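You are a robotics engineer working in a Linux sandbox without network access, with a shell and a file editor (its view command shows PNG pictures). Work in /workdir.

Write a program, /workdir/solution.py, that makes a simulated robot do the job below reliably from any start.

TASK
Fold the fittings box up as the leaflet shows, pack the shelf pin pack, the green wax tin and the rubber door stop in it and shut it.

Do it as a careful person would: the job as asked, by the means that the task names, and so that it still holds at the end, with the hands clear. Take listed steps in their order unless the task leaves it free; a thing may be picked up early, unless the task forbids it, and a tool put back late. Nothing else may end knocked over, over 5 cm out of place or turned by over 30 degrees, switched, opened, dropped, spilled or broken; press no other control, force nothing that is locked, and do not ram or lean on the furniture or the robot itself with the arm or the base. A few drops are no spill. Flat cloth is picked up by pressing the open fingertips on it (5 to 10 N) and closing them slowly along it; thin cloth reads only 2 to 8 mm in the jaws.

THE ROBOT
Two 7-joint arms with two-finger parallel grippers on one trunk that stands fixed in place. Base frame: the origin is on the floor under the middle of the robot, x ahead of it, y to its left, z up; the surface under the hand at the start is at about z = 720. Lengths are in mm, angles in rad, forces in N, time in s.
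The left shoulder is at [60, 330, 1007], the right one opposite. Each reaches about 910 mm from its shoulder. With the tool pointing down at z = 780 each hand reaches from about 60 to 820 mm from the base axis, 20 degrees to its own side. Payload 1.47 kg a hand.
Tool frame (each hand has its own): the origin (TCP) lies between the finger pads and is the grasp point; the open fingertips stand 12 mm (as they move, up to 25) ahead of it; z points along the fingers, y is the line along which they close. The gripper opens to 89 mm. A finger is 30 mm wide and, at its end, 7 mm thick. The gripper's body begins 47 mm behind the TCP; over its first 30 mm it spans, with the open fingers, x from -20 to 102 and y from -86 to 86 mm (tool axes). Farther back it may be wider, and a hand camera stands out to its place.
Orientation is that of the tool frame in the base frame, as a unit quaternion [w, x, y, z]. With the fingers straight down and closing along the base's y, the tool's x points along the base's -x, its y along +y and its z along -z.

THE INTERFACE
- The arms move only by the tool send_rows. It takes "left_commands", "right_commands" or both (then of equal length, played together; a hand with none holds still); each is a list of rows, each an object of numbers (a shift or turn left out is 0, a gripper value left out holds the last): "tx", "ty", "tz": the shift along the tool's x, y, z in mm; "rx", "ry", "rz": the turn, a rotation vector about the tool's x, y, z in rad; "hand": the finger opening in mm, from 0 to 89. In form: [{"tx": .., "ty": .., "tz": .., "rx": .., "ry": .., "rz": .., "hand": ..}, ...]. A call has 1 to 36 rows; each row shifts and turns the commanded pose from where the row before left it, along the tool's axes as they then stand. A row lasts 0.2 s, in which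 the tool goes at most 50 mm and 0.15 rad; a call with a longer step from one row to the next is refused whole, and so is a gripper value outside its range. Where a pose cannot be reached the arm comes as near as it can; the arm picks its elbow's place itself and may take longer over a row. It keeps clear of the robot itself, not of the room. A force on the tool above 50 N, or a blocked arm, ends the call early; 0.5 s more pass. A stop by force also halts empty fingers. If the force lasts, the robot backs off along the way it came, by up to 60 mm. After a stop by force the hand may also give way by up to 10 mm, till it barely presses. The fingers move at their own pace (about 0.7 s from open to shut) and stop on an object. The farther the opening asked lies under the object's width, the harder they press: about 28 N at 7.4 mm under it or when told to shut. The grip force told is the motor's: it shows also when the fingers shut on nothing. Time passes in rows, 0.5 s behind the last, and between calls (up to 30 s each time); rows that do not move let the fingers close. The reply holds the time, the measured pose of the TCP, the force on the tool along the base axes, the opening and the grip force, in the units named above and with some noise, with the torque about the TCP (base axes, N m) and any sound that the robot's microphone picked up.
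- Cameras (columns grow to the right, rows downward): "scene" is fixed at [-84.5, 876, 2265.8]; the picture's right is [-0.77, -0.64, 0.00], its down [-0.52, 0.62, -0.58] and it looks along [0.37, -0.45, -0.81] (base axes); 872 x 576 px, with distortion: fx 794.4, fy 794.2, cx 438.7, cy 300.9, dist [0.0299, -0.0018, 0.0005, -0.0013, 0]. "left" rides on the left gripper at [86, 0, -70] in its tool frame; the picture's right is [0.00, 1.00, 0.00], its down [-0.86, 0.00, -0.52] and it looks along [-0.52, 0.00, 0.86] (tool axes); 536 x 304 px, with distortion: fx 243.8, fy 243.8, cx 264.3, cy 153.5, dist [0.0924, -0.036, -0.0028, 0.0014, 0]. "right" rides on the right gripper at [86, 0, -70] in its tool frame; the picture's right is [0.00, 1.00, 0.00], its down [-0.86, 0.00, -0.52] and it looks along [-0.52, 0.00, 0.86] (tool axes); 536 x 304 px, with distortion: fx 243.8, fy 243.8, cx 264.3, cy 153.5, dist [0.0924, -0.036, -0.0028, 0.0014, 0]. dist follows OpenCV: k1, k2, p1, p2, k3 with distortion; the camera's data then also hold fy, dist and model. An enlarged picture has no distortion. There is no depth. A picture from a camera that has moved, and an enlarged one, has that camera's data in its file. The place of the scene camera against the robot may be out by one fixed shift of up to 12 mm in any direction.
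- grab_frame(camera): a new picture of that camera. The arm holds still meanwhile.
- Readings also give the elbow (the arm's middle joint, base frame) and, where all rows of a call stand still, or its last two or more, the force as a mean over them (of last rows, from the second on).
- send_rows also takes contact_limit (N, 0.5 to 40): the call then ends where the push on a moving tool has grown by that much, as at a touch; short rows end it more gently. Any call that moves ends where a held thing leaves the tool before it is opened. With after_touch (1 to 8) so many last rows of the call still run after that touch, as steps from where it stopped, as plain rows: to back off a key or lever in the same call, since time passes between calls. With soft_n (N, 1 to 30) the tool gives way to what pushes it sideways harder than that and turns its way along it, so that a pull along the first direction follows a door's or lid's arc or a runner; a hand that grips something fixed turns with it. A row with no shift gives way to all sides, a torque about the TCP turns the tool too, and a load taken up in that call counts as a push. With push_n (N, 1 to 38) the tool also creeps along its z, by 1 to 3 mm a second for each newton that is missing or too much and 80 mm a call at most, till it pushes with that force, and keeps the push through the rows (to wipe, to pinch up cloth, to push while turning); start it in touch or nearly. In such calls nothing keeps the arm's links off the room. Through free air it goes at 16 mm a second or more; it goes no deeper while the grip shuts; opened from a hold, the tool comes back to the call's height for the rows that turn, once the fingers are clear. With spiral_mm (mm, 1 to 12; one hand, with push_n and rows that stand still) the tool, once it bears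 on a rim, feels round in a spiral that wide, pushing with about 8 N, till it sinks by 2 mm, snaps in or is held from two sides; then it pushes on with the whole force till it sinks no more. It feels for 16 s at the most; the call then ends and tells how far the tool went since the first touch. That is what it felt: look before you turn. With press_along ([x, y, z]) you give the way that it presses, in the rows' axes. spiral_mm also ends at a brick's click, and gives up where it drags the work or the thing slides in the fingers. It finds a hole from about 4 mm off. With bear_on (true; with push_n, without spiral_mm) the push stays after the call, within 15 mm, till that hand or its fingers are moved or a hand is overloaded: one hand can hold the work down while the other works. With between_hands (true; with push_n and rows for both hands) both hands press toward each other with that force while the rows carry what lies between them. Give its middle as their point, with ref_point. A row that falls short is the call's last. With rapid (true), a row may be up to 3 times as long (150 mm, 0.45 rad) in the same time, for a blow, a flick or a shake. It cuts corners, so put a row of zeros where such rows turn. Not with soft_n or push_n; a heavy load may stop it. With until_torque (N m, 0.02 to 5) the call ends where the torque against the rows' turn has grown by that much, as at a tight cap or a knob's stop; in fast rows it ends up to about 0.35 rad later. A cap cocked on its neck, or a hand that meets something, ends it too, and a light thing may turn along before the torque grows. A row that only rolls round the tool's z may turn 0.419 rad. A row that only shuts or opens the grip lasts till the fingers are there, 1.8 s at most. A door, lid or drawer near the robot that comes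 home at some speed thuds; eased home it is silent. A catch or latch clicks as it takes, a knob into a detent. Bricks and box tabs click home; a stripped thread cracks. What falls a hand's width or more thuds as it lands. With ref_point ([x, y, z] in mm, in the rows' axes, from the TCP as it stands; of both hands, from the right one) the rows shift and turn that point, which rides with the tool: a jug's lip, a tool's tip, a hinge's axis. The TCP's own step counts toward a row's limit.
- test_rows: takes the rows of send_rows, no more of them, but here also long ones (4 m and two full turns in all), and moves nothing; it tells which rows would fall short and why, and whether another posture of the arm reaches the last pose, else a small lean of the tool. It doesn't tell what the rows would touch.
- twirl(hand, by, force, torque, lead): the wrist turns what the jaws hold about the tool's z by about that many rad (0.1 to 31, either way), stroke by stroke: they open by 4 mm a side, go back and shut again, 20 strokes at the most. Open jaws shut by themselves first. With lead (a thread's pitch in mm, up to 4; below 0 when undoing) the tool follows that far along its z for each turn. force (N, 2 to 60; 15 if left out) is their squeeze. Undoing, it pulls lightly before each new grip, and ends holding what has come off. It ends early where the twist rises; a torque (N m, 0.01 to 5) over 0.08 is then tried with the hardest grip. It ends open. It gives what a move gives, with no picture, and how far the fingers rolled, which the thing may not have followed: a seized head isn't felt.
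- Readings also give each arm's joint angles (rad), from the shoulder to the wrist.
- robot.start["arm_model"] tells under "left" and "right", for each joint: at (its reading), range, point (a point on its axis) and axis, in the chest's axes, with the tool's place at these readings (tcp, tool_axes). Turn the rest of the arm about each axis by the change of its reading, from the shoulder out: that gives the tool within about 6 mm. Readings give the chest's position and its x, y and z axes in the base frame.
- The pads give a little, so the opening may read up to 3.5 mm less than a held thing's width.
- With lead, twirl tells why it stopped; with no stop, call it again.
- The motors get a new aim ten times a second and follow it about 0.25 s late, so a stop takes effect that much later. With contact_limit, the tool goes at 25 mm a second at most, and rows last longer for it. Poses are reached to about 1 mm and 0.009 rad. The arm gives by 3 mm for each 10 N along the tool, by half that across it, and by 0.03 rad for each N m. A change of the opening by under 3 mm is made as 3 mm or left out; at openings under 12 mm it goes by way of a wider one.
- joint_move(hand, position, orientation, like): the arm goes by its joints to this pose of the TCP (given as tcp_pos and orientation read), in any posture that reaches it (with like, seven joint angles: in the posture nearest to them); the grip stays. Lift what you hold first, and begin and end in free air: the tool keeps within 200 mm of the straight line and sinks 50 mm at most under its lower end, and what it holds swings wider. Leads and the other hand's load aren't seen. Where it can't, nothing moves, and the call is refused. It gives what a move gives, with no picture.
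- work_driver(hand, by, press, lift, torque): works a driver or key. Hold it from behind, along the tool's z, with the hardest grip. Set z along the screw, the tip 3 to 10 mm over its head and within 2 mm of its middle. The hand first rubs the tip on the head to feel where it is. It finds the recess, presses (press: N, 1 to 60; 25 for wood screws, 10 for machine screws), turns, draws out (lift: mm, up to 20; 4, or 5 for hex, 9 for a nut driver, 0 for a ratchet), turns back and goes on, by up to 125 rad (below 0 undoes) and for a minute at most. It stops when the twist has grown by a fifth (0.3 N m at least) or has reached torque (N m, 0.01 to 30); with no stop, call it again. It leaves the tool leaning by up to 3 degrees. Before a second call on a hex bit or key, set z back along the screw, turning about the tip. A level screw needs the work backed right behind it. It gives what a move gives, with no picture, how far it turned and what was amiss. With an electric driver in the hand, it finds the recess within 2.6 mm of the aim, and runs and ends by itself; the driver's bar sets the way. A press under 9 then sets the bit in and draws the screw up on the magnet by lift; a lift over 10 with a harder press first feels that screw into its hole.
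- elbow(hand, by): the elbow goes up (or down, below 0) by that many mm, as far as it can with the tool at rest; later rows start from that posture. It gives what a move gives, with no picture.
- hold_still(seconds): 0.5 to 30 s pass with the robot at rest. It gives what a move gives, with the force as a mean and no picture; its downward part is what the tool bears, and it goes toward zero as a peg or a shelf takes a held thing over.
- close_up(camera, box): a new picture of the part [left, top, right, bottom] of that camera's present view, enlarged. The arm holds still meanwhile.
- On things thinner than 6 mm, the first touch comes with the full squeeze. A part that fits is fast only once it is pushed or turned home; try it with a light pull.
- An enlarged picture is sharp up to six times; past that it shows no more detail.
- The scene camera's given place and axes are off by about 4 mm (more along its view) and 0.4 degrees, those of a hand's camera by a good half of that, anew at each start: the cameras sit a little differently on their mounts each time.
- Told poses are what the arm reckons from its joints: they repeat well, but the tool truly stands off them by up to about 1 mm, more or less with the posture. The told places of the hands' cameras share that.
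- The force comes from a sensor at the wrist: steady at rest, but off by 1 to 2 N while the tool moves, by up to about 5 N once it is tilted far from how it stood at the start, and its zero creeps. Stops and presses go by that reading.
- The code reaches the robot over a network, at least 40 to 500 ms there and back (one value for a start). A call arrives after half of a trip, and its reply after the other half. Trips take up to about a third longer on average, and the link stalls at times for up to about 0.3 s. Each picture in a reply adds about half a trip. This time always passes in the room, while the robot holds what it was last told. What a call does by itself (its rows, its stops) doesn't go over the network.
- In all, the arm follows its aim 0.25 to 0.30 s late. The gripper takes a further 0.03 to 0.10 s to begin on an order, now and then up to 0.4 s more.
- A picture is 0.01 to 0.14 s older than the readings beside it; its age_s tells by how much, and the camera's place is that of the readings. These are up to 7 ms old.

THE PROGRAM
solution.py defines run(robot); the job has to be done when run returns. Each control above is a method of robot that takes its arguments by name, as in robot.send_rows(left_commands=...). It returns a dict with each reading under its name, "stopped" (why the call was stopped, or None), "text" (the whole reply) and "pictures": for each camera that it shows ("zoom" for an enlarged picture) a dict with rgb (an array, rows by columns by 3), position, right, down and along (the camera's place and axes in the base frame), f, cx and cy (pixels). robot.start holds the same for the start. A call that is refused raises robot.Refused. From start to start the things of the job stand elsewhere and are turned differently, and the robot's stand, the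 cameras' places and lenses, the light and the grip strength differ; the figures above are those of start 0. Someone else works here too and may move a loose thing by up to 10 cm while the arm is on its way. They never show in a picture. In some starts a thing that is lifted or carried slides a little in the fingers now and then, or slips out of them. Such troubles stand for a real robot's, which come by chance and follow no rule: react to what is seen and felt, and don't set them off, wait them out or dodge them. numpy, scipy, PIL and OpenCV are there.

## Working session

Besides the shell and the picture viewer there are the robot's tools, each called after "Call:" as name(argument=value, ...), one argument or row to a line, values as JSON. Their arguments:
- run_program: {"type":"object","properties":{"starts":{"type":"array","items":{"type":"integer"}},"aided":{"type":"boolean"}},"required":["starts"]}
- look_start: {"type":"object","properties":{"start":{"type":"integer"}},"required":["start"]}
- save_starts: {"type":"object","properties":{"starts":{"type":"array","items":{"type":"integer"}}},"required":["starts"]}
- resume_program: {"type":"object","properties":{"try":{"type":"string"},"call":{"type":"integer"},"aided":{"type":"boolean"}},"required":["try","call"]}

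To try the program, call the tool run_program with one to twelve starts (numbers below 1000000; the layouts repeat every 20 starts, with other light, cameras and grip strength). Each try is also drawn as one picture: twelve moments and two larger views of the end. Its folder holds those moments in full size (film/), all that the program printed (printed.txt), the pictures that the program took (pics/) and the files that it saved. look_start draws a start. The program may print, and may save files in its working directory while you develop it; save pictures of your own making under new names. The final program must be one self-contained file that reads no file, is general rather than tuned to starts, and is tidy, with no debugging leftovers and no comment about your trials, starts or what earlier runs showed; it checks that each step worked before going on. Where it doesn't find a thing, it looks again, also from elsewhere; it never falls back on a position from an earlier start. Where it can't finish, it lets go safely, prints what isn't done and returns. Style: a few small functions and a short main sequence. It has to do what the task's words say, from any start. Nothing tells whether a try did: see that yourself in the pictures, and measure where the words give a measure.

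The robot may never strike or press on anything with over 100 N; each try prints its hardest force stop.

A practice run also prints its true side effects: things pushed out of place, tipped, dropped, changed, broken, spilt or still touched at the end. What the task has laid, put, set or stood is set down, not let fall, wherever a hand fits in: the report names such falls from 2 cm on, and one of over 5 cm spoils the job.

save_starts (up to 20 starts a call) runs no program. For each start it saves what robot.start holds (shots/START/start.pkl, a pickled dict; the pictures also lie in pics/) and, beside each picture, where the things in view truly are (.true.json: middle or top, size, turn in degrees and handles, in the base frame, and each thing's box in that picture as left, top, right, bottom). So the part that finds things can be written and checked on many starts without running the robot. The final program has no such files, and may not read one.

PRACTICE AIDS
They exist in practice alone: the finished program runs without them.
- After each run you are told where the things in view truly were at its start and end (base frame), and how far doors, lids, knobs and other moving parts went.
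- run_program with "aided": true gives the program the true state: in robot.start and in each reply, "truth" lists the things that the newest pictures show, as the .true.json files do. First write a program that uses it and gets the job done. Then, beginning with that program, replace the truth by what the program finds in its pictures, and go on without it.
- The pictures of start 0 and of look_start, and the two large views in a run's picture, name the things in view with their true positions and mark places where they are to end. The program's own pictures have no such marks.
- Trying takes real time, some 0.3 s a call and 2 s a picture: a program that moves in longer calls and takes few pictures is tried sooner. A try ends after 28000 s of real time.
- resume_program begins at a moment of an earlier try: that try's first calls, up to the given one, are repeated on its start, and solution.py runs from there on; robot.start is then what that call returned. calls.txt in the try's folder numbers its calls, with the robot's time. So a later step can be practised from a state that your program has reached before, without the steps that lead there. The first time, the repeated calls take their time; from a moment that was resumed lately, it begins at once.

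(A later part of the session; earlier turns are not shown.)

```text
truly, at the start (base frame, mm): fittings box middle [555.0, -116.0, 722.0], turned -156.0 degrees; shelf pin pack middle [438.0, 127.0, 733.0], turned -14.0 degrees; fittings box inside top [555.0, -118.0, 723.0], turned -156.0 degrees; green wax tin middle [625.0, 112.0, 732.0], turned 50.0 degrees; rubber door stop middle [528.0, 71.0, 737.0], turned 77.0 degrees; watch cushion middle [513.0, 270.0, 737.0], turned -90.0 degrees; watch cushion middle [433.0, 270.0, 737.0], turned -90.0 degrees; watch cushion middle [593.0, 270.0, 737.0], turned -90.0 degrees; short divider middle [565.0, 340.0, 753.0], turned 0.0 degrees; short divider middle [565.0, 370.0, 753.0], turned 0.0 degrees; fittings box right side middle [441.0, -166.0, 722.0], turned to -0.0 degrees (shut 90.0, open 0.0); short divider middle [565.0, 400.0, 753.0], turned 0.0 degrees; ring pad middle [673.0, 270.0, 735.0], turned -90.0 degrees; fittings box right front ear middle [400.0, -73.0, 722.0], turned to -0.0 degrees (shut 90.0, open 0.0); fittings box inner wall middle [494.0, 22.0, 721.0], turned to -0.0 degrees (shut 90.0, open 0.0); fittings box right back ear middle [481.0, -256.0, 721.0], turned to 0.0 degrees (shut 90.0, open 0.0)
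truly, at the end (base frame, mm): rubber door stop middle [501.0, -38.0, 738.0], turned 66.0 degrees; watch cushion middle [433.0, 270.0, 737.0], turned -90.0 degrees; watch cushion middle [513.0, 270.0, 737.0], turned -90.0 degrees; fittings box wall top middle [543.0, 58.0, 766.0], turned to 90.9 degrees (shut 90.0, open 0.0); fittings box front wall middle [543.0, 62.0, 744.0], turned to 89.4 degrees (shut 90.0, open 0.0); watch cushion middle [593.0, 270.0, 737.0], turned -90.0 degrees; fittings box inner wall middle [543.0, 55.0, 744.0], turned to 88.2 degrees (shut 90.0, open 0.0); fittings box right side middle [442.0, -15.0, 744.0], turned to 91.1 degrees (shut 90.0, open 0.0); fittings box right lid wing middle [446.0, -20.0, 748.0], turned to 89.9 degrees (shut 90.0, open 0.0); fittings box lid middle [543.0, -22.0, 765.0], turned to 93.7 degrees (shut 90.0, open 0.0); ring pad middle [673.0, 270.0, 735.0], turned -90.0 degrees; fittings box left side middle [644.0, -15.0, 744.0], turned to 91.0 degrees (shut 90.0, open 0.0); fittings box back wall middle [543.0, -93.0, 744.0], turned to 87.2 degrees (shut 90.0, open 0.0)
truly, parts that move: fittings box right side turns from 90 (shut) to 0 (open) degrees: -0 at the start, -0 to 161.1 on the way, 91.1 at the end; fittings box right front ear turns from 90 (shut) to 0 (open) degrees: -0 at the start, -78.9 to 168.6 on the way, 89.6 at the end; fittings box inner wall turns from 90 (shut) to 0 (open) degrees: -0 at the start, -0 to 109.7 on the way, 88.2 at the end; fittings box right back ear turns from 90 (shut) to 0 (open) degrees: 0 at the start, -78.9 to 169.1 on the way, 89.4 at the end; fittings box wall top turns from 90 (shut) to 0 (open) degrees: -0 at the start, -0.2 to 97.3 on the way, 90.9 at the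 end; fittings box front wall turns from 90 (shut) to 0 (open) degrees: -0 at the start, -0.5 to 90.6 on the way, 89.4 at the end; fittings box right lid wing turns from 90 (shut) to 0 (open) degrees: 0 at the start, 0 to 172 on the way, 89.9 at the end; fittings box lid turns from 90 (shut) to 0 (open) degrees: 0 at the start, -0.3 to 93.7 on the way, 93.7 at the end
The box is folded, packed and shut.

start 252: the program ran to its end; ended at 1135 s after 520 calls; force stops 0; side effects: none; picture: runs/092_start252/film.png
truly, at the start (base frame, mm): fittings box middle [550.0, -233.0, 721.0], turned 177.0 degrees; shelf pin pack middle [697.0, 147.0, 733.0], turned -16.0 degrees; fittings box inside top [550.0, -235.0, 723.0], turned 177.0 degrees; green wax tin middle [442.0, 46.0, 732.0], turned -117.0 degrees; rubber door stop middle [620.0, 56.0, 735.0], turned 173.0 degrees; watch cushion middle [433.0, 220.0, 737.0], turned -90.0 degrees; watch cushion middle [513.0, 220.0, 737.0], turned -90.0 degrees; fittings box right side middle [426.0, -227.0, 721.0], turned to 0.0 degrees (shut 90.0, open 0.0); fittings box right back ear middle [421.0, -325.0, 721.0], turned to 0.0 degrees (shut 90.0, open 0.0); watch cushion middle [593.0, 220.0, 737.0], turned -90.0 degrees; short divider middle [565.0, 290.0, 753.0], turned 0.0 degrees; fittings box right front ear middle [432.0, -125.0, 721.0], turned to -0.0 degrees (shut 90.0, open 0.0); short divider middle [565.0, 320.0, 753.0], turned 0.0 degrees; fittings box back wall middle [545.0, -333.0, 721.0], turned to -0.0 degrees (shut 90.0, open 0.0); fittings box front wall middle [555.0, -134.0, 721.0], turned to -0.0 degrees (shut 90.0, open 0.0); short divider middle [565.0, 350.0, 753.0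], turned 0.0 degrees
truly, at the end (base frame, mm): fittings box middle [545.0, -18.0, 721.0], turned -180.0 degrees; shelf pin pack middle [587.0, -14.0, 736.0], turned -89.0 degrees; green wax tin middle [502.0, 10.0, 735.0], turned -115.0 degrees; rubber door stop middle [502.0, -43.0, 738.0], turned 173.0 degrees; watch cushion middle [433.0, 220.0, 737.0], turned -90.0 degrees; watch cushion middle [513.0, 220.0, 737.0], turned -90.0 degrees; short divider middle [565.0, 290.0, 753.0], turned 0.0 degrees; fittings box wall top middle [545.0, 55.0, 767.0], turned to 89.9 degrees (shut 90.0, open 0.0); watch cushion middle [593.0, 220.0, 737.0], turned -90.0 degrees; short divider middle [565.0, 320.0, 753.0], turned 0.0 degrees; fittings box front wall middle [545.0, 58.0, 744.0], turned to 89.3 degrees (shut 90.0, open 0.0); fittings box inner wall middle [545.0, 51.0, 744.0], turned to 89.2 degrees (shut 90.0, open 0.0); short divider middle [565.0, 350.0, 753.0], turned 0.0 degrees; long divider middle [565.0, 380.0, 753.0], turned 0.0 degrees; fittings box right side middle [444.0, -19.0, 744.0], turned to 90.7 degrees (shut 90.0, open 0.0); fittings box right lid wing middle [448.0, -23.0, 748.0], turned to 89.1 degrees (shut 90.0, open 0.0)
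truly, parts that move: fittings box right side turns from 90 (shut) to 0 (open) degrees: 0 at the start, 0 to 161.3 on the way, 90.7 at the end; fittings box right back ear turns from 90 (shut) to 0 (open) degrees: 0 at the start, -78.9 to 169.2 on the way, 89.4 at the end; fittings box right front ear turns from 90 (shut) to 0 (open) degrees: -0 at the start, -78.9 to 168.8 on the way, 89.6 at the end; fittings box back wall turns from 90 (shut) to 0 (open) degrees: -0 at the start, -0.2 to 90.6 on the way, 87.3 at the end; fittings box front wall turns from 90 (shut) to 0 (open) degrees: -0 at the start, -0.5 to 90.5 on the way, 89.3 at the end; fittings box right lid wing turns from 90 (shut) to 0 (open) degrees: 0 at the start, 0 to 172 on the way, 89.1 at the end; fittings box lid turns from 90 (shut) to 0 (open) degrees: 0 at the start, -0.1 to 93.8 on the way, 93.8 at the end; fittings box lid flap turns from 90 (shut) to 0 (open) degrees: 0 at the start, 0 to 105 on the way, 85.8 at the end
The box is folded, packed and shut.

start 278: the program ran to its end; ended at 1432 s after 584 calls; force stops 0; side effects: none; picture: runs/092_start278/film.png
truly, at the start (base frame, mm): fittings box middle [608.0, -254.0, 722.0], turned -136.0 degrees; shelf pin pack middle [568.0, 54.0, 733.0], turned 164.0 degrees; fittings box inside top [609.0, -255.0, 723.0], turned -136.0 degrees; green wax tin middle [425.0, 180.0, 732.0], turned -28.0 degrees; rubber door stop middle [728.0, 185.0, 735.0], turned -152.0 degrees; watch cushion middle [433.0, 270.0, 737.0], turned -90.0 degrees; fittings box inner wall middle [503.0, -146.0, 722.0], turned to 0.0 degrees (shut 90.0, open 0.0); fittings box wall top middle [521.0, -164.0, 722.0], turned to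 0.0 degrees (shut 90.0, open 0.0); watch cushion middle [513.0, 270.0, 737.0], turned -90.0 degrees; fittings box front wall middle [539.0, -182.0, 722.0], turned to -0.0 degrees (shut 90.0, open 0.0); fittings box right front ear middle [448.0, -267.0, 722.0], turned to -0.0 degrees (shut 90.0, open 0.0); short divider middle [565.0, 340.0, 753.0], turned 0.0 degrees; watch cushion middle [593.0, 270.0, 737.0], turned -90.0 degrees; short divider middle [565.0, 370.0, 753.0], turned 0.0 degrees; fittings box left front ear middle [627.0, -94.0, 722.0], turned to -0.0 degrees (shut 90.0, open 0.0); fittings box right side middle [519.0, -340.0, 722.0], turned to -0.0 degrees (shut 90.0, open 0.0)
truly, at the end (base frame, mm): fittings box middle [543.0, -20.0, 722.0], turned 180.0 degrees; shelf pin pack middle [489.0, 163.0, 733.0], turned 91.0 degrees; green wax tin middle [424.0, 178.0, 732.0], turned -28.0 degrees; rubber door stop middle [728.0, 185.0, 735.0], turned -152.0 degrees; watch cushion middle [433.0, 270.0, 737.0], turned -90.0 degrees; watch cushion middle [513.0, 270.0, 737.0], turned -90.0 degrees; fittings box wall top middle [543.0, 54.0, 767.0], turned to 90.5 degrees (shut 90.0, open 0.0); fittings box lid flap middle [542.0, -295.0, 736.0], turned to 55.0 degrees (shut 90.0, open 0.0); watch cushion middle [593.0, 270.0, 737.0], turned -90.0 degrees; fittings box front wall middle [543.0, 57.0, 744.0], turned to 89.4 degrees (shut 90.0, open 0.0); short divider middle [565.0, 340.0, 753.0], turned 0.0 degrees; short divider middle [565.0, 370.0, 753.0], turned 0.0 degrees; fittings box right lid wing middle [447.0, -216.0, 739.0], turned to 94.4 degrees (shut 90.0, open 0.0); fittings box right side middle [442.0, -20.0, 744.0], turned to 90.9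 degrees (shut 90.0, open 0.0); short divider middle [565.0, 400.0, 753.0], turned 0.0 degrees; fittings box lid middle [543.0, -213.0, 721.0], turned to 0.0 degrees (shut 90.0, open 0.0)
truly, parts that move: fittings box inner wall turns from 90 (shut) to 0 (open) degrees: 0 at the start, -0.2 to 109.2 on the way, 88.6 at the end; fittings box wall top turns from 90 (shut) to 0 (open) degrees: 0 at the start, -0.2 to 95.5 on the way, 90.5 at the end; fittings box front wall turns from 90 (shut) to 0 (open) degrees: -0 at the start, -1 to 90.5 on the way, 89.4 at the end; fittings box right front ear turns from 90 (shut) to 0 (open) degrees: -0 at the start, -78.9 to 169.1 on the way, 89.6 at the end; fittings box left front ear turns from 90 (shut) to 0 (open) degrees: -0 at the start, -78.9 to 168.6 on the way, 89.6 at the end; fittings box right side turns from 90 (shut) to 0 (open) degrees: -0 at the start, -0 to 161.3 on the way, 90.9 at the end; fittings box right back ear turns from 90 (shut) to 0 (open) degrees: 0 at the start, -78.9 to 167.8 on the way, 88.4 at the end; fittings box right lid wing turns from 90 (shut) to 0 (open) degrees: 0 at the start, 0 to 172 on the way, 94.4 at the end
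Trying to roll the front wall: the wall's top did not tip over
Trying to pack the shelf pin pack: the fingers missed the shelf pin pack
Trying to pack the shelf pin pack: stopped in row 11 (left hand): the force on the tool changed by as much as was asked; the commanded pose now lies on the row's line, as far along as the tool got
Trying to pack the shelf pin pack: stopped in row 11 (left hand): the force on the tool changed by as much as was asked; the commanded pose now lies on the row's line, as far along as the tool got
Trying to pack the shelf pin pack: stopped in row 11 (left hand): the force on the tool changed by as much as was asked; the commanded pose now lies on the row's line, as far along as the tool got
Trying to pack the shelf pin pack: stopped in row 11 (left hand): the force on the tool changed by as much as was asked; the commanded pose now lies on the row's line, as far along as the tool got
Trying to pack the shelf pin pack: stopped in row 11 (left hand): the force on the tool changed by as much as was asked; the commanded pose now lies on the row's line, as far along as the tool got
Stopped: could not pack the shelf pin pack. Not done: pack the shelf pin pack, pack the green wax tin, pack the rubber door stop, shut the box.

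start 299: the program ran to its end; ended at 1210 s after 541 calls; force stops 0; side effects: none; picture: runs/092_start299/film.png
truly, at the start (base frame, mm): fittings box middle [608.0, -225.0, 721.0], turned -161.0 degrees; shelf pin pack middle [480.0, 125.0, 733.0], turned 52.0 degrees; fittings box inside top [609.0, -226.0, 723.0], turned -161.0 degrees; green wax tin middle [459.0, 9.0, 732.0], turned -151.0 degrees; rubber door stop middle [673.0, 178.0, 735.0], turned -117.0 degrees; watch cushion middle [433.0, 270.0, 737.0], turned -90.0 degrees; watch cushion middle [513.0, 270.0, 737.0], turned -90.0 degrees; fittings box right front ear middle [458.0, -168.0, 721.0], turned to -0.0 degrees (shut 90.0, open 0.0); fittings box right side middle [491.0, -265.0, 721.0], turned to 0.0 degrees (shut 90.0, open 0.0); watch cushion middle [593.0, 270.0, 737.0], turned -90.0 degrees; short divider middle [565.0, 340.0, 753.0], turned 0.0 degrees; short divider middle [565.0, 370.0, 753.0], turned 0.0 degrees; fittings box front wall middle [576.0, -131.0, 721.0], turned to -0.0 degrees (shut 90.0, open 0.0); fittings box wall top middle [568.0, -106.0, 721.0], turned to -0.0 degrees (shut 90.0, open 0.0); fittings box inner wall middle [560.0, -82.0, 721.0], turned to 0.0 degrees (shut 90.0, open 0.0); fittings box right back ear middle [523.0, -358.0, 721.0], turned to 0.0 degrees (shut 90.0, open 0.0)
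truly, at the end (base frame, mm): fittings box middle [541.0, -16.0, 721.0], turned 180.0 degrees; rubber door stop middle [502.0, -47.0, 738.0], turned -116.0 degrees; watch cushion middle [433.0, 270.0, 737.0], turned -90.0 degrees; watch cushion middle [513.0, 270.0, 737.0], turned -90.0 degrees; fittings box wall top middle [542.0, 57.0, 767.0], turned to 90.6 degrees (shut 90.0, open 0.0); fittings box front wall middle [542.0, 61.0, 744.0], turned to 89.4 degrees (shut 90.0, open 0.0); watch cushion middle [593.0, 270.0, 737.0], turned -90.0 degrees; short divider middle [565.0, 340.0, 753.0], turned 0.0 degrees; fittings box inner wall middle [542.0, 53.0, 744.0], turned to 88.5 degrees (shut 90.0, open 0.0); short divider middle [565.0, 370.0, 753.0], turned 0.0 degrees; fittings box right side middle [440.0, -16.0, 744.0], turned to 91.6 degrees (shut 90.0, open 0.0); fittings box right lid wing middle [444.0, -21.0, 747.0], turned to 90.4 degrees (shut 90.0, open 0.0); short divider middle [565.0, 400.0, 753.0], turned 0.0 degrees; fittings box lid middle [541.0, -23.0, 764.0], turned to 94.5 degrees (shut 90.0, open 0.0); ring pad middle [673.0, 270.0, 735.0], turned -90.0 degrees; long divider middle [565.0, 430.0, 753.0], turned 0.0 degrees
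truly, parts that move: fittings box right front ear turns from 90 (shut) to 0 (open) degrees: -0 at the start, -78.9 to 167.8 on the way, 89.6 at the end; fittings box right side turns from 90 (shut) to 0 (open) degrees: 0 at the start, 0 to 161.2 on the way, 91.6 at the end; fittings box front wall turns from 90 (shut) to 0 (open) degrees: -0 at the start, -0.6 to 90.5 on the way, 89.4 at the end; fittings box wall top turns from 90 (shut) to 0 (open) degrees: -0 at the start, -0.2 to 98.1 on the way, 90.6 at the end; fittings box inner wall turns from 90 (shut) to 0 (open) degrees: 0 at the start, 0 to 108.7 on the way, 88.5 at the end; fittings box right back ear turns from 90 (shut) to 0 (open) degrees: 0 at the start, -78.9 to 171.6 on the way, 89.5 at the end; fittings box back wall turns from 90 (shut) to 0 (open) degrees: -0 at the start, -0.5 to 90.6 on the way, 87.3 at the end; fittings box right lid wing turns from 90 (shut) to 0 (open) degrees: 0 at the start, 0 to 172 on the way, 90.4 at the end
Trying to make room for folding: the fingers missed the green wax tin
The box is folded, packed and shut.

start 300: the program ran to its end; ended at 1310 s after 507 calls; force stops 0; side effects: none; picture: runs/092_start300/film.png
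truly, at the start (base frame, mm): fittings box middle [583.0, -12.0, 722.0], turned -151.0 degrees; shelf pin pack middle [444.0, 225.0, 733.0], turned 140.0 degrees; fittings box inside top [583.0, -13.0, 723.0], turned -151.0 degrees; green wax tin middle [554.0, 245.0, 732.0], turned -27.0 degrees; rubber door stop middle [631.0, 231.0, 735.0], turned -100.0 degrees; fittings box right side middle [474.0, -71.0, 722.0], turned to -0.0 degrees (shut 90.0, open 0.0); fittings box right back ear middle [521.0, -157.0, 722.0], turned to 0.0 degrees (shut 90.0, open 0.0); fittings box right front ear middle [425.0, 19.0, 722.0], turned to -0.0 degrees (shut 90.0, open 0.0); fittings box back wall middle [630.0, -99.0, 722.0], turned to -0.1 degrees (shut 90.0, open 0.0); fittings box right lid wing middle [576.0, -238.0, 721.0], turned to 0.0 degrees (shut 90.0, open 0.0); watch cushion middle [433.0, 420.0, 737.0], turned -90.0 degrees; watch cushion middle [513.0, 420.0, 737.0], turned -90.0 degrees; fittings box front wall middle [535.0, 76.0, 722.0], turned to -0.0 degrees (shut 90.0, open 0.0); fittings box lid middle [675.0, -181.0, 721.0], turned to 0.1 degrees (shut 90.0, open 0.0); fittings box wall top middle [523.0, 98.0, 722.0], turned to 0.0 degrees (shut 90.0, open 0.0); fittings box inner wall middle [511.0, 121.0, 722.0], turned to 0.0 degrees (shut 90.0, open 0.0)
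truly, at the end (base frame, mm): rubber door stop middle [501.0, -43.0, 738.0], turned -105.0 degrees; fittings box wall top middle [542.0, 56.0, 766.0], turned to 91.3 degrees (shut 90.0, open 0.0); fittings box front wall middle [542.0, 59.0, 744.0], turned to 89.4 degrees (shut 90.0, open 0.0); fittings box inner wall middle [542.0, 52.0, 744.0], turned to 87.8 degrees (shut 90.0, open 0.0); fittings box right side middle [441.0, -19.0, 744.0], turned to 91.1 degrees (shut 90.0, open 0.0); fittings box right lid wing middle [445.0, -23.0, 748.0], turned to 89.8 degrees (shut 90.0, open 0.0); fittings box lid middle [542.0, -25.0, 765.0], turned to 94.0 degrees (shut 90.0, open 0.0); short divider middle [565.0, 490.0, 753.0], turned 0.0 degrees; fittings box back wall middle [543.0, -96.0, 744.0], turned to 87.3 degrees (shut 90.0, open 0.0); ring pad middle [673.0, 420.0, 735.0], turned -90.0 degrees; short divider middle [565.0, 520.0, 753.0], turned 0.0 degrees; short divider middle [565.0, 550.0, 753.0], turned 0.0 degrees; box leaflet middle [856.0, 184.0, 846.0], turned -87.0 degrees; long divider middle [565.0, 580.0, 753.0], turned 0.0 degrees
truly, parts that move: fittings box right side turns from 90 (shut) to 0 (open) degrees: -0 at the start, -0 to 161.2 on the way, 91.1 at the end; fittings box right back ear turns from 90 (shut) to 0 (open) degrees: 0 at the start, -78.9 to 168.6 on the way, 89.4 at the end; fittings box right front ear turns from 90 (shut) to 0 (open) degrees: -0 at the start, -78.9 to 168.1 on the way, 89.6 at the end; fittings box back wall turns from 90 (shut) to 0 (open) degrees: -0.1 at the start, -0.2 to 90.6 on the way, 87.3 at the end; fittings box right lid wing turns from 90 (shut) to 0 (open) degrees: 0 at the start, 0 to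 172 on the way, 89.8 at the end; fittings box front wall turns from 90 (shut) to 0 (open) degrees: -0 at the start, -0.3 to 90.6 on the way, 89.4 at the end; fittings box lid turns from 90 (shut) to 0 (open) degrees: 0.1 at the start, -1.1 to 94 on the way, 94 at the end; fittings box wall top turns from 90 (shut) to 0 (open) degrees: 0 at the start, -0.2 to 97 on the way, 91.3 at the end
The box is folded, packed and shut.

start 315: the program ran to its end; ended at 1202 s after 531 calls; force stops 0; side effects: none; picture: runs/092_start315/film.png
truly, at the start (base frame, mm): fittings box middle [592.0, -46.0, 722.0], turned -167.0 degrees; shelf pin pack middle [488.0, 175.0, 733.0], turned 3.0 degrees; fittings box inside top [593.0, -48.0, 723.0], turned -167.0 degrees; green wax tin middle [695.0, 179.0, 732.0], turned -108.0 degrees; rubber door stop middle [739.0, 299.0, 735.0], turned 87.0 degrees; fittings box right side middle [471.0, -75.0, 722.0], turned to -0.0 degrees (shut 90.0, open 0.0); fittings box right back ear middle [494.0, -171.0, 722.0], turned to 0.0 degrees (shut 90.0, open 0.0); fittings box right front ear middle [448.0, 24.0, 722.0], turned to -0.0 degrees (shut 90.0, open 0.0); fittings box right lid wing middle [526.0, -264.0, 721.0], turned to 0.0 degrees (shut 90.0, open 0.0); fittings box back wall middle [615.0, -143.0, 722.0], turned to -0.1 degrees (shut 90.0, open 0.0); fittings box front wall middle [569.0, 50.0, 722.0], turned to -0.0 degrees (shut 90.0, open 0.0); fittings box lid middle [637.0, -235.0, 721.0], turned to 0.1 degrees (shut 90.0, open 0.0); fittings box wall top middle [564.0, 75.0, 722.0], turned to 0.0 degrees (shut 90.0, open 0.0); fittings box inner wall middle [558.0, 100.0, 722.0],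 turned to 0.0 degrees (shut 90.0, open 0.0); watch cushion middle [483.0, 420.0, 737.0], turned -90.0 degrees; watch cushion middle [563.0, 420.0, 737.0], turned -90.0 degrees
truly, at the end (base frame, mm): fittings box inside top [593.0, -15.0, 723.0], turned -180.0 degrees; rubber door stop middle [549.0, -44.0, 738.0], turned -30.0 degrees; fittings box wall top middle [592.0, 60.0, 766.0], turned to 90.7 degrees (shut 90.0, open 0.0); fittings box front wall middle [592.0, 63.0, 744.0], turned to 89.4 degrees (shut 90.0, open 0.0); fittings box lid flap middle [592.0, 51.0, 745.0], turned to 85.5 degrees (shut 90.0, open 0.0); fittings box lid middle [593.0, -21.0, 765.0], turned to 94.1 degrees (shut 90.0, open 0.0); watch cushion middle [563.0, 420.0, 737.0], turned -90.0 degrees; watch cushion middle [643.0, 420.0, 737.0], turned -90.0 degrees; fittings box left lid wing middle [688.0, -18.0, 748.0], turned to 94.1 degrees (shut 90.0, open 0.0); fittings box left side middle [694.0, -13.0, 744.0], turned to 90.9 degrees (shut 90.0, open 0.0); fittings box back wall middle [593.0, -91.0, 744.0], turned to 87.3 degrees (shut 90.0, open 0.0); short divider middle [615.0, 490.0, 753.0], turned 0.0 degrees; ring pad middle [723.0, 420.0, 735.0], turned -90.0 degrees
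truly, parts that move: fittings box right side turns from 90 (shut) to 0 (open) degrees: -0 at the start, -0 to 161.1 on the way, 90.9 at the end; fittings box right back ear turns from 90 (shut) to 0 (open) degrees: 0 at the start, -78.9 to 170.3 on the way, 89.4 at the end; fittings box right front ear turns from 90 (shut) to 0 (open) degrees: -0 at the start, -78.9 to 169.5 on the way, 89.6 at the end; fittings box right lid wing turns from 90 (shut) to 0 (open) degrees: 0 at the start, 0 to 172 on the way, 89.8 at the end; fittings box back wall turns from 90 (shut) to 0 (open) degrees: -0.1 at the start, -0.1 to 90.6 on the way, 87.3 at the end; fittings box front wall turns from 90 (shut) to 0 (open) degrees: -0 at the start, -0.6 to 90.5 on the way, 89.4 at the end; fittings box lid turns from 90 (shut) to 0 (open) degrees: 0.1 at the start, -0.8 to 94.1 on the way, 94.1 at the end; fittings box wall top turns from 90 (shut) to 0 (open) degrees: 0 at the start, -0.2 to 97.4 on the way, 90.7 at the end
Trying to pack the green wax tin: the fingers missed the green wax tin
The box is folded, packed and shut.
```

```bash
cd /workdir && cmp solution.py <(cat dev/arm.py dev/moves.py dev/see.py dev/job.py) && cp solution.py dev/final_092.py && ls runs/092_start278 && cat runs/092_start278/printed.txt | cut -c1-140 && wc -l runs/092_start278/calls.txt && grep -n "grab_frame" runs/092_start278/calls.txt | tail -32 | cut -c1-100 && ls runs/092_start278/pics/*.png | tail -32 | xargs -n1 basename | tr '\n' ' '
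```

```text
calls.txt
film
film.png
pics
printed.txt
solution.py
Trying to roll the front wall: the wall's top did not tip over
Trying to pack the shelf pin pack: the fingers missed the shelf pin pack
Trying to pack the shelf pin pack: stopped in row 11 (left hand): the force on the tool changed by as much as was asked; the commanded pose 
Trying to pack the shelf pin pack: stopped in row 11 (left hand): the force on the tool changed by as much as was asked; the commanded pose 
Trying to pack the shelf pin pack: stopped in row 11 (left hand): the force on the tool changed by as much as was asked; the commanded pose 
Trying to pack the shelf pin pack: stopped in row 11 (left hand): the force on the tool changed by as much as was asked; the commanded pose 
Trying to pack the shelf pin pack: stopped in row 11 (left hand): the force on the tool changed by as much as was asked; the commanded pose 
Stopped: could not pack the shelf pin pack. Not done: pack the shelf pin pack, pack the green wax tin, pack the rubber door stop, shut the b
584 runs/092_start278/calls.txt
254:254 648.5 s grab_frame
289:289 741.1 s grab_frame
348:348 901.1 s grab_frame
359:359 931.5 s grab_frame
362:362 936.4 s grab_frame
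396:396 1028.6 s grab_frame
430:430 1122.7 s grab_frame
459:459 1195.6 s grab_frame
464:464 1204.1 s grab_frame
467:467 1208.3 s grab_frame
470:470 1213.4 s grab_frame
480:480 1233.8 s grab_frame
485:485 1242.4 s grab_frame
488:488 1246.8 s grab_frame
491:491 1251.9 s grab_frame
500:500 1271.3 s grab_frame
505:505 1280.5 s grab_frame
508:508 1284.6 s grab_frame
511:511 1289.9 s grab_frame
520:520 1308.1 s grab_frame
525:525 1317.9 s grab_frame
528:528 1322.3 s grab_frame
531:531 1327.7 s grab_frame
540:540 1347.7 s grab_frame
545:545 1357.5 s grab_frame
548:548 1361.8 s grab_frame
551:551 1367.3 s grab_frame
560:560 1385.7 s grab_frame
565:565 1396.4 s grab_frame
568:568 1400.6 s grab_frame
571:571 1406.0 s grab_frame
580:580 1424.4 s grab_frame
300_right.png 338_right.png 400_right.png 412_right.png 415_right.png 451_right.png 486_right.png 517_right.png 522_left.png 525_left.png 528_left.png 538_right.png 543_left.png 546_left.png 550_left.png 559_right.png 564_left.png 567_left.png 570_left.png 579_right.png 585_left.png 588_left.png 591_left.png 600_right.png 605_left.png 608_left.png 611_left.png 620_right.png 626_left.png 629_left.png 632_left.png 641_right.png 
```

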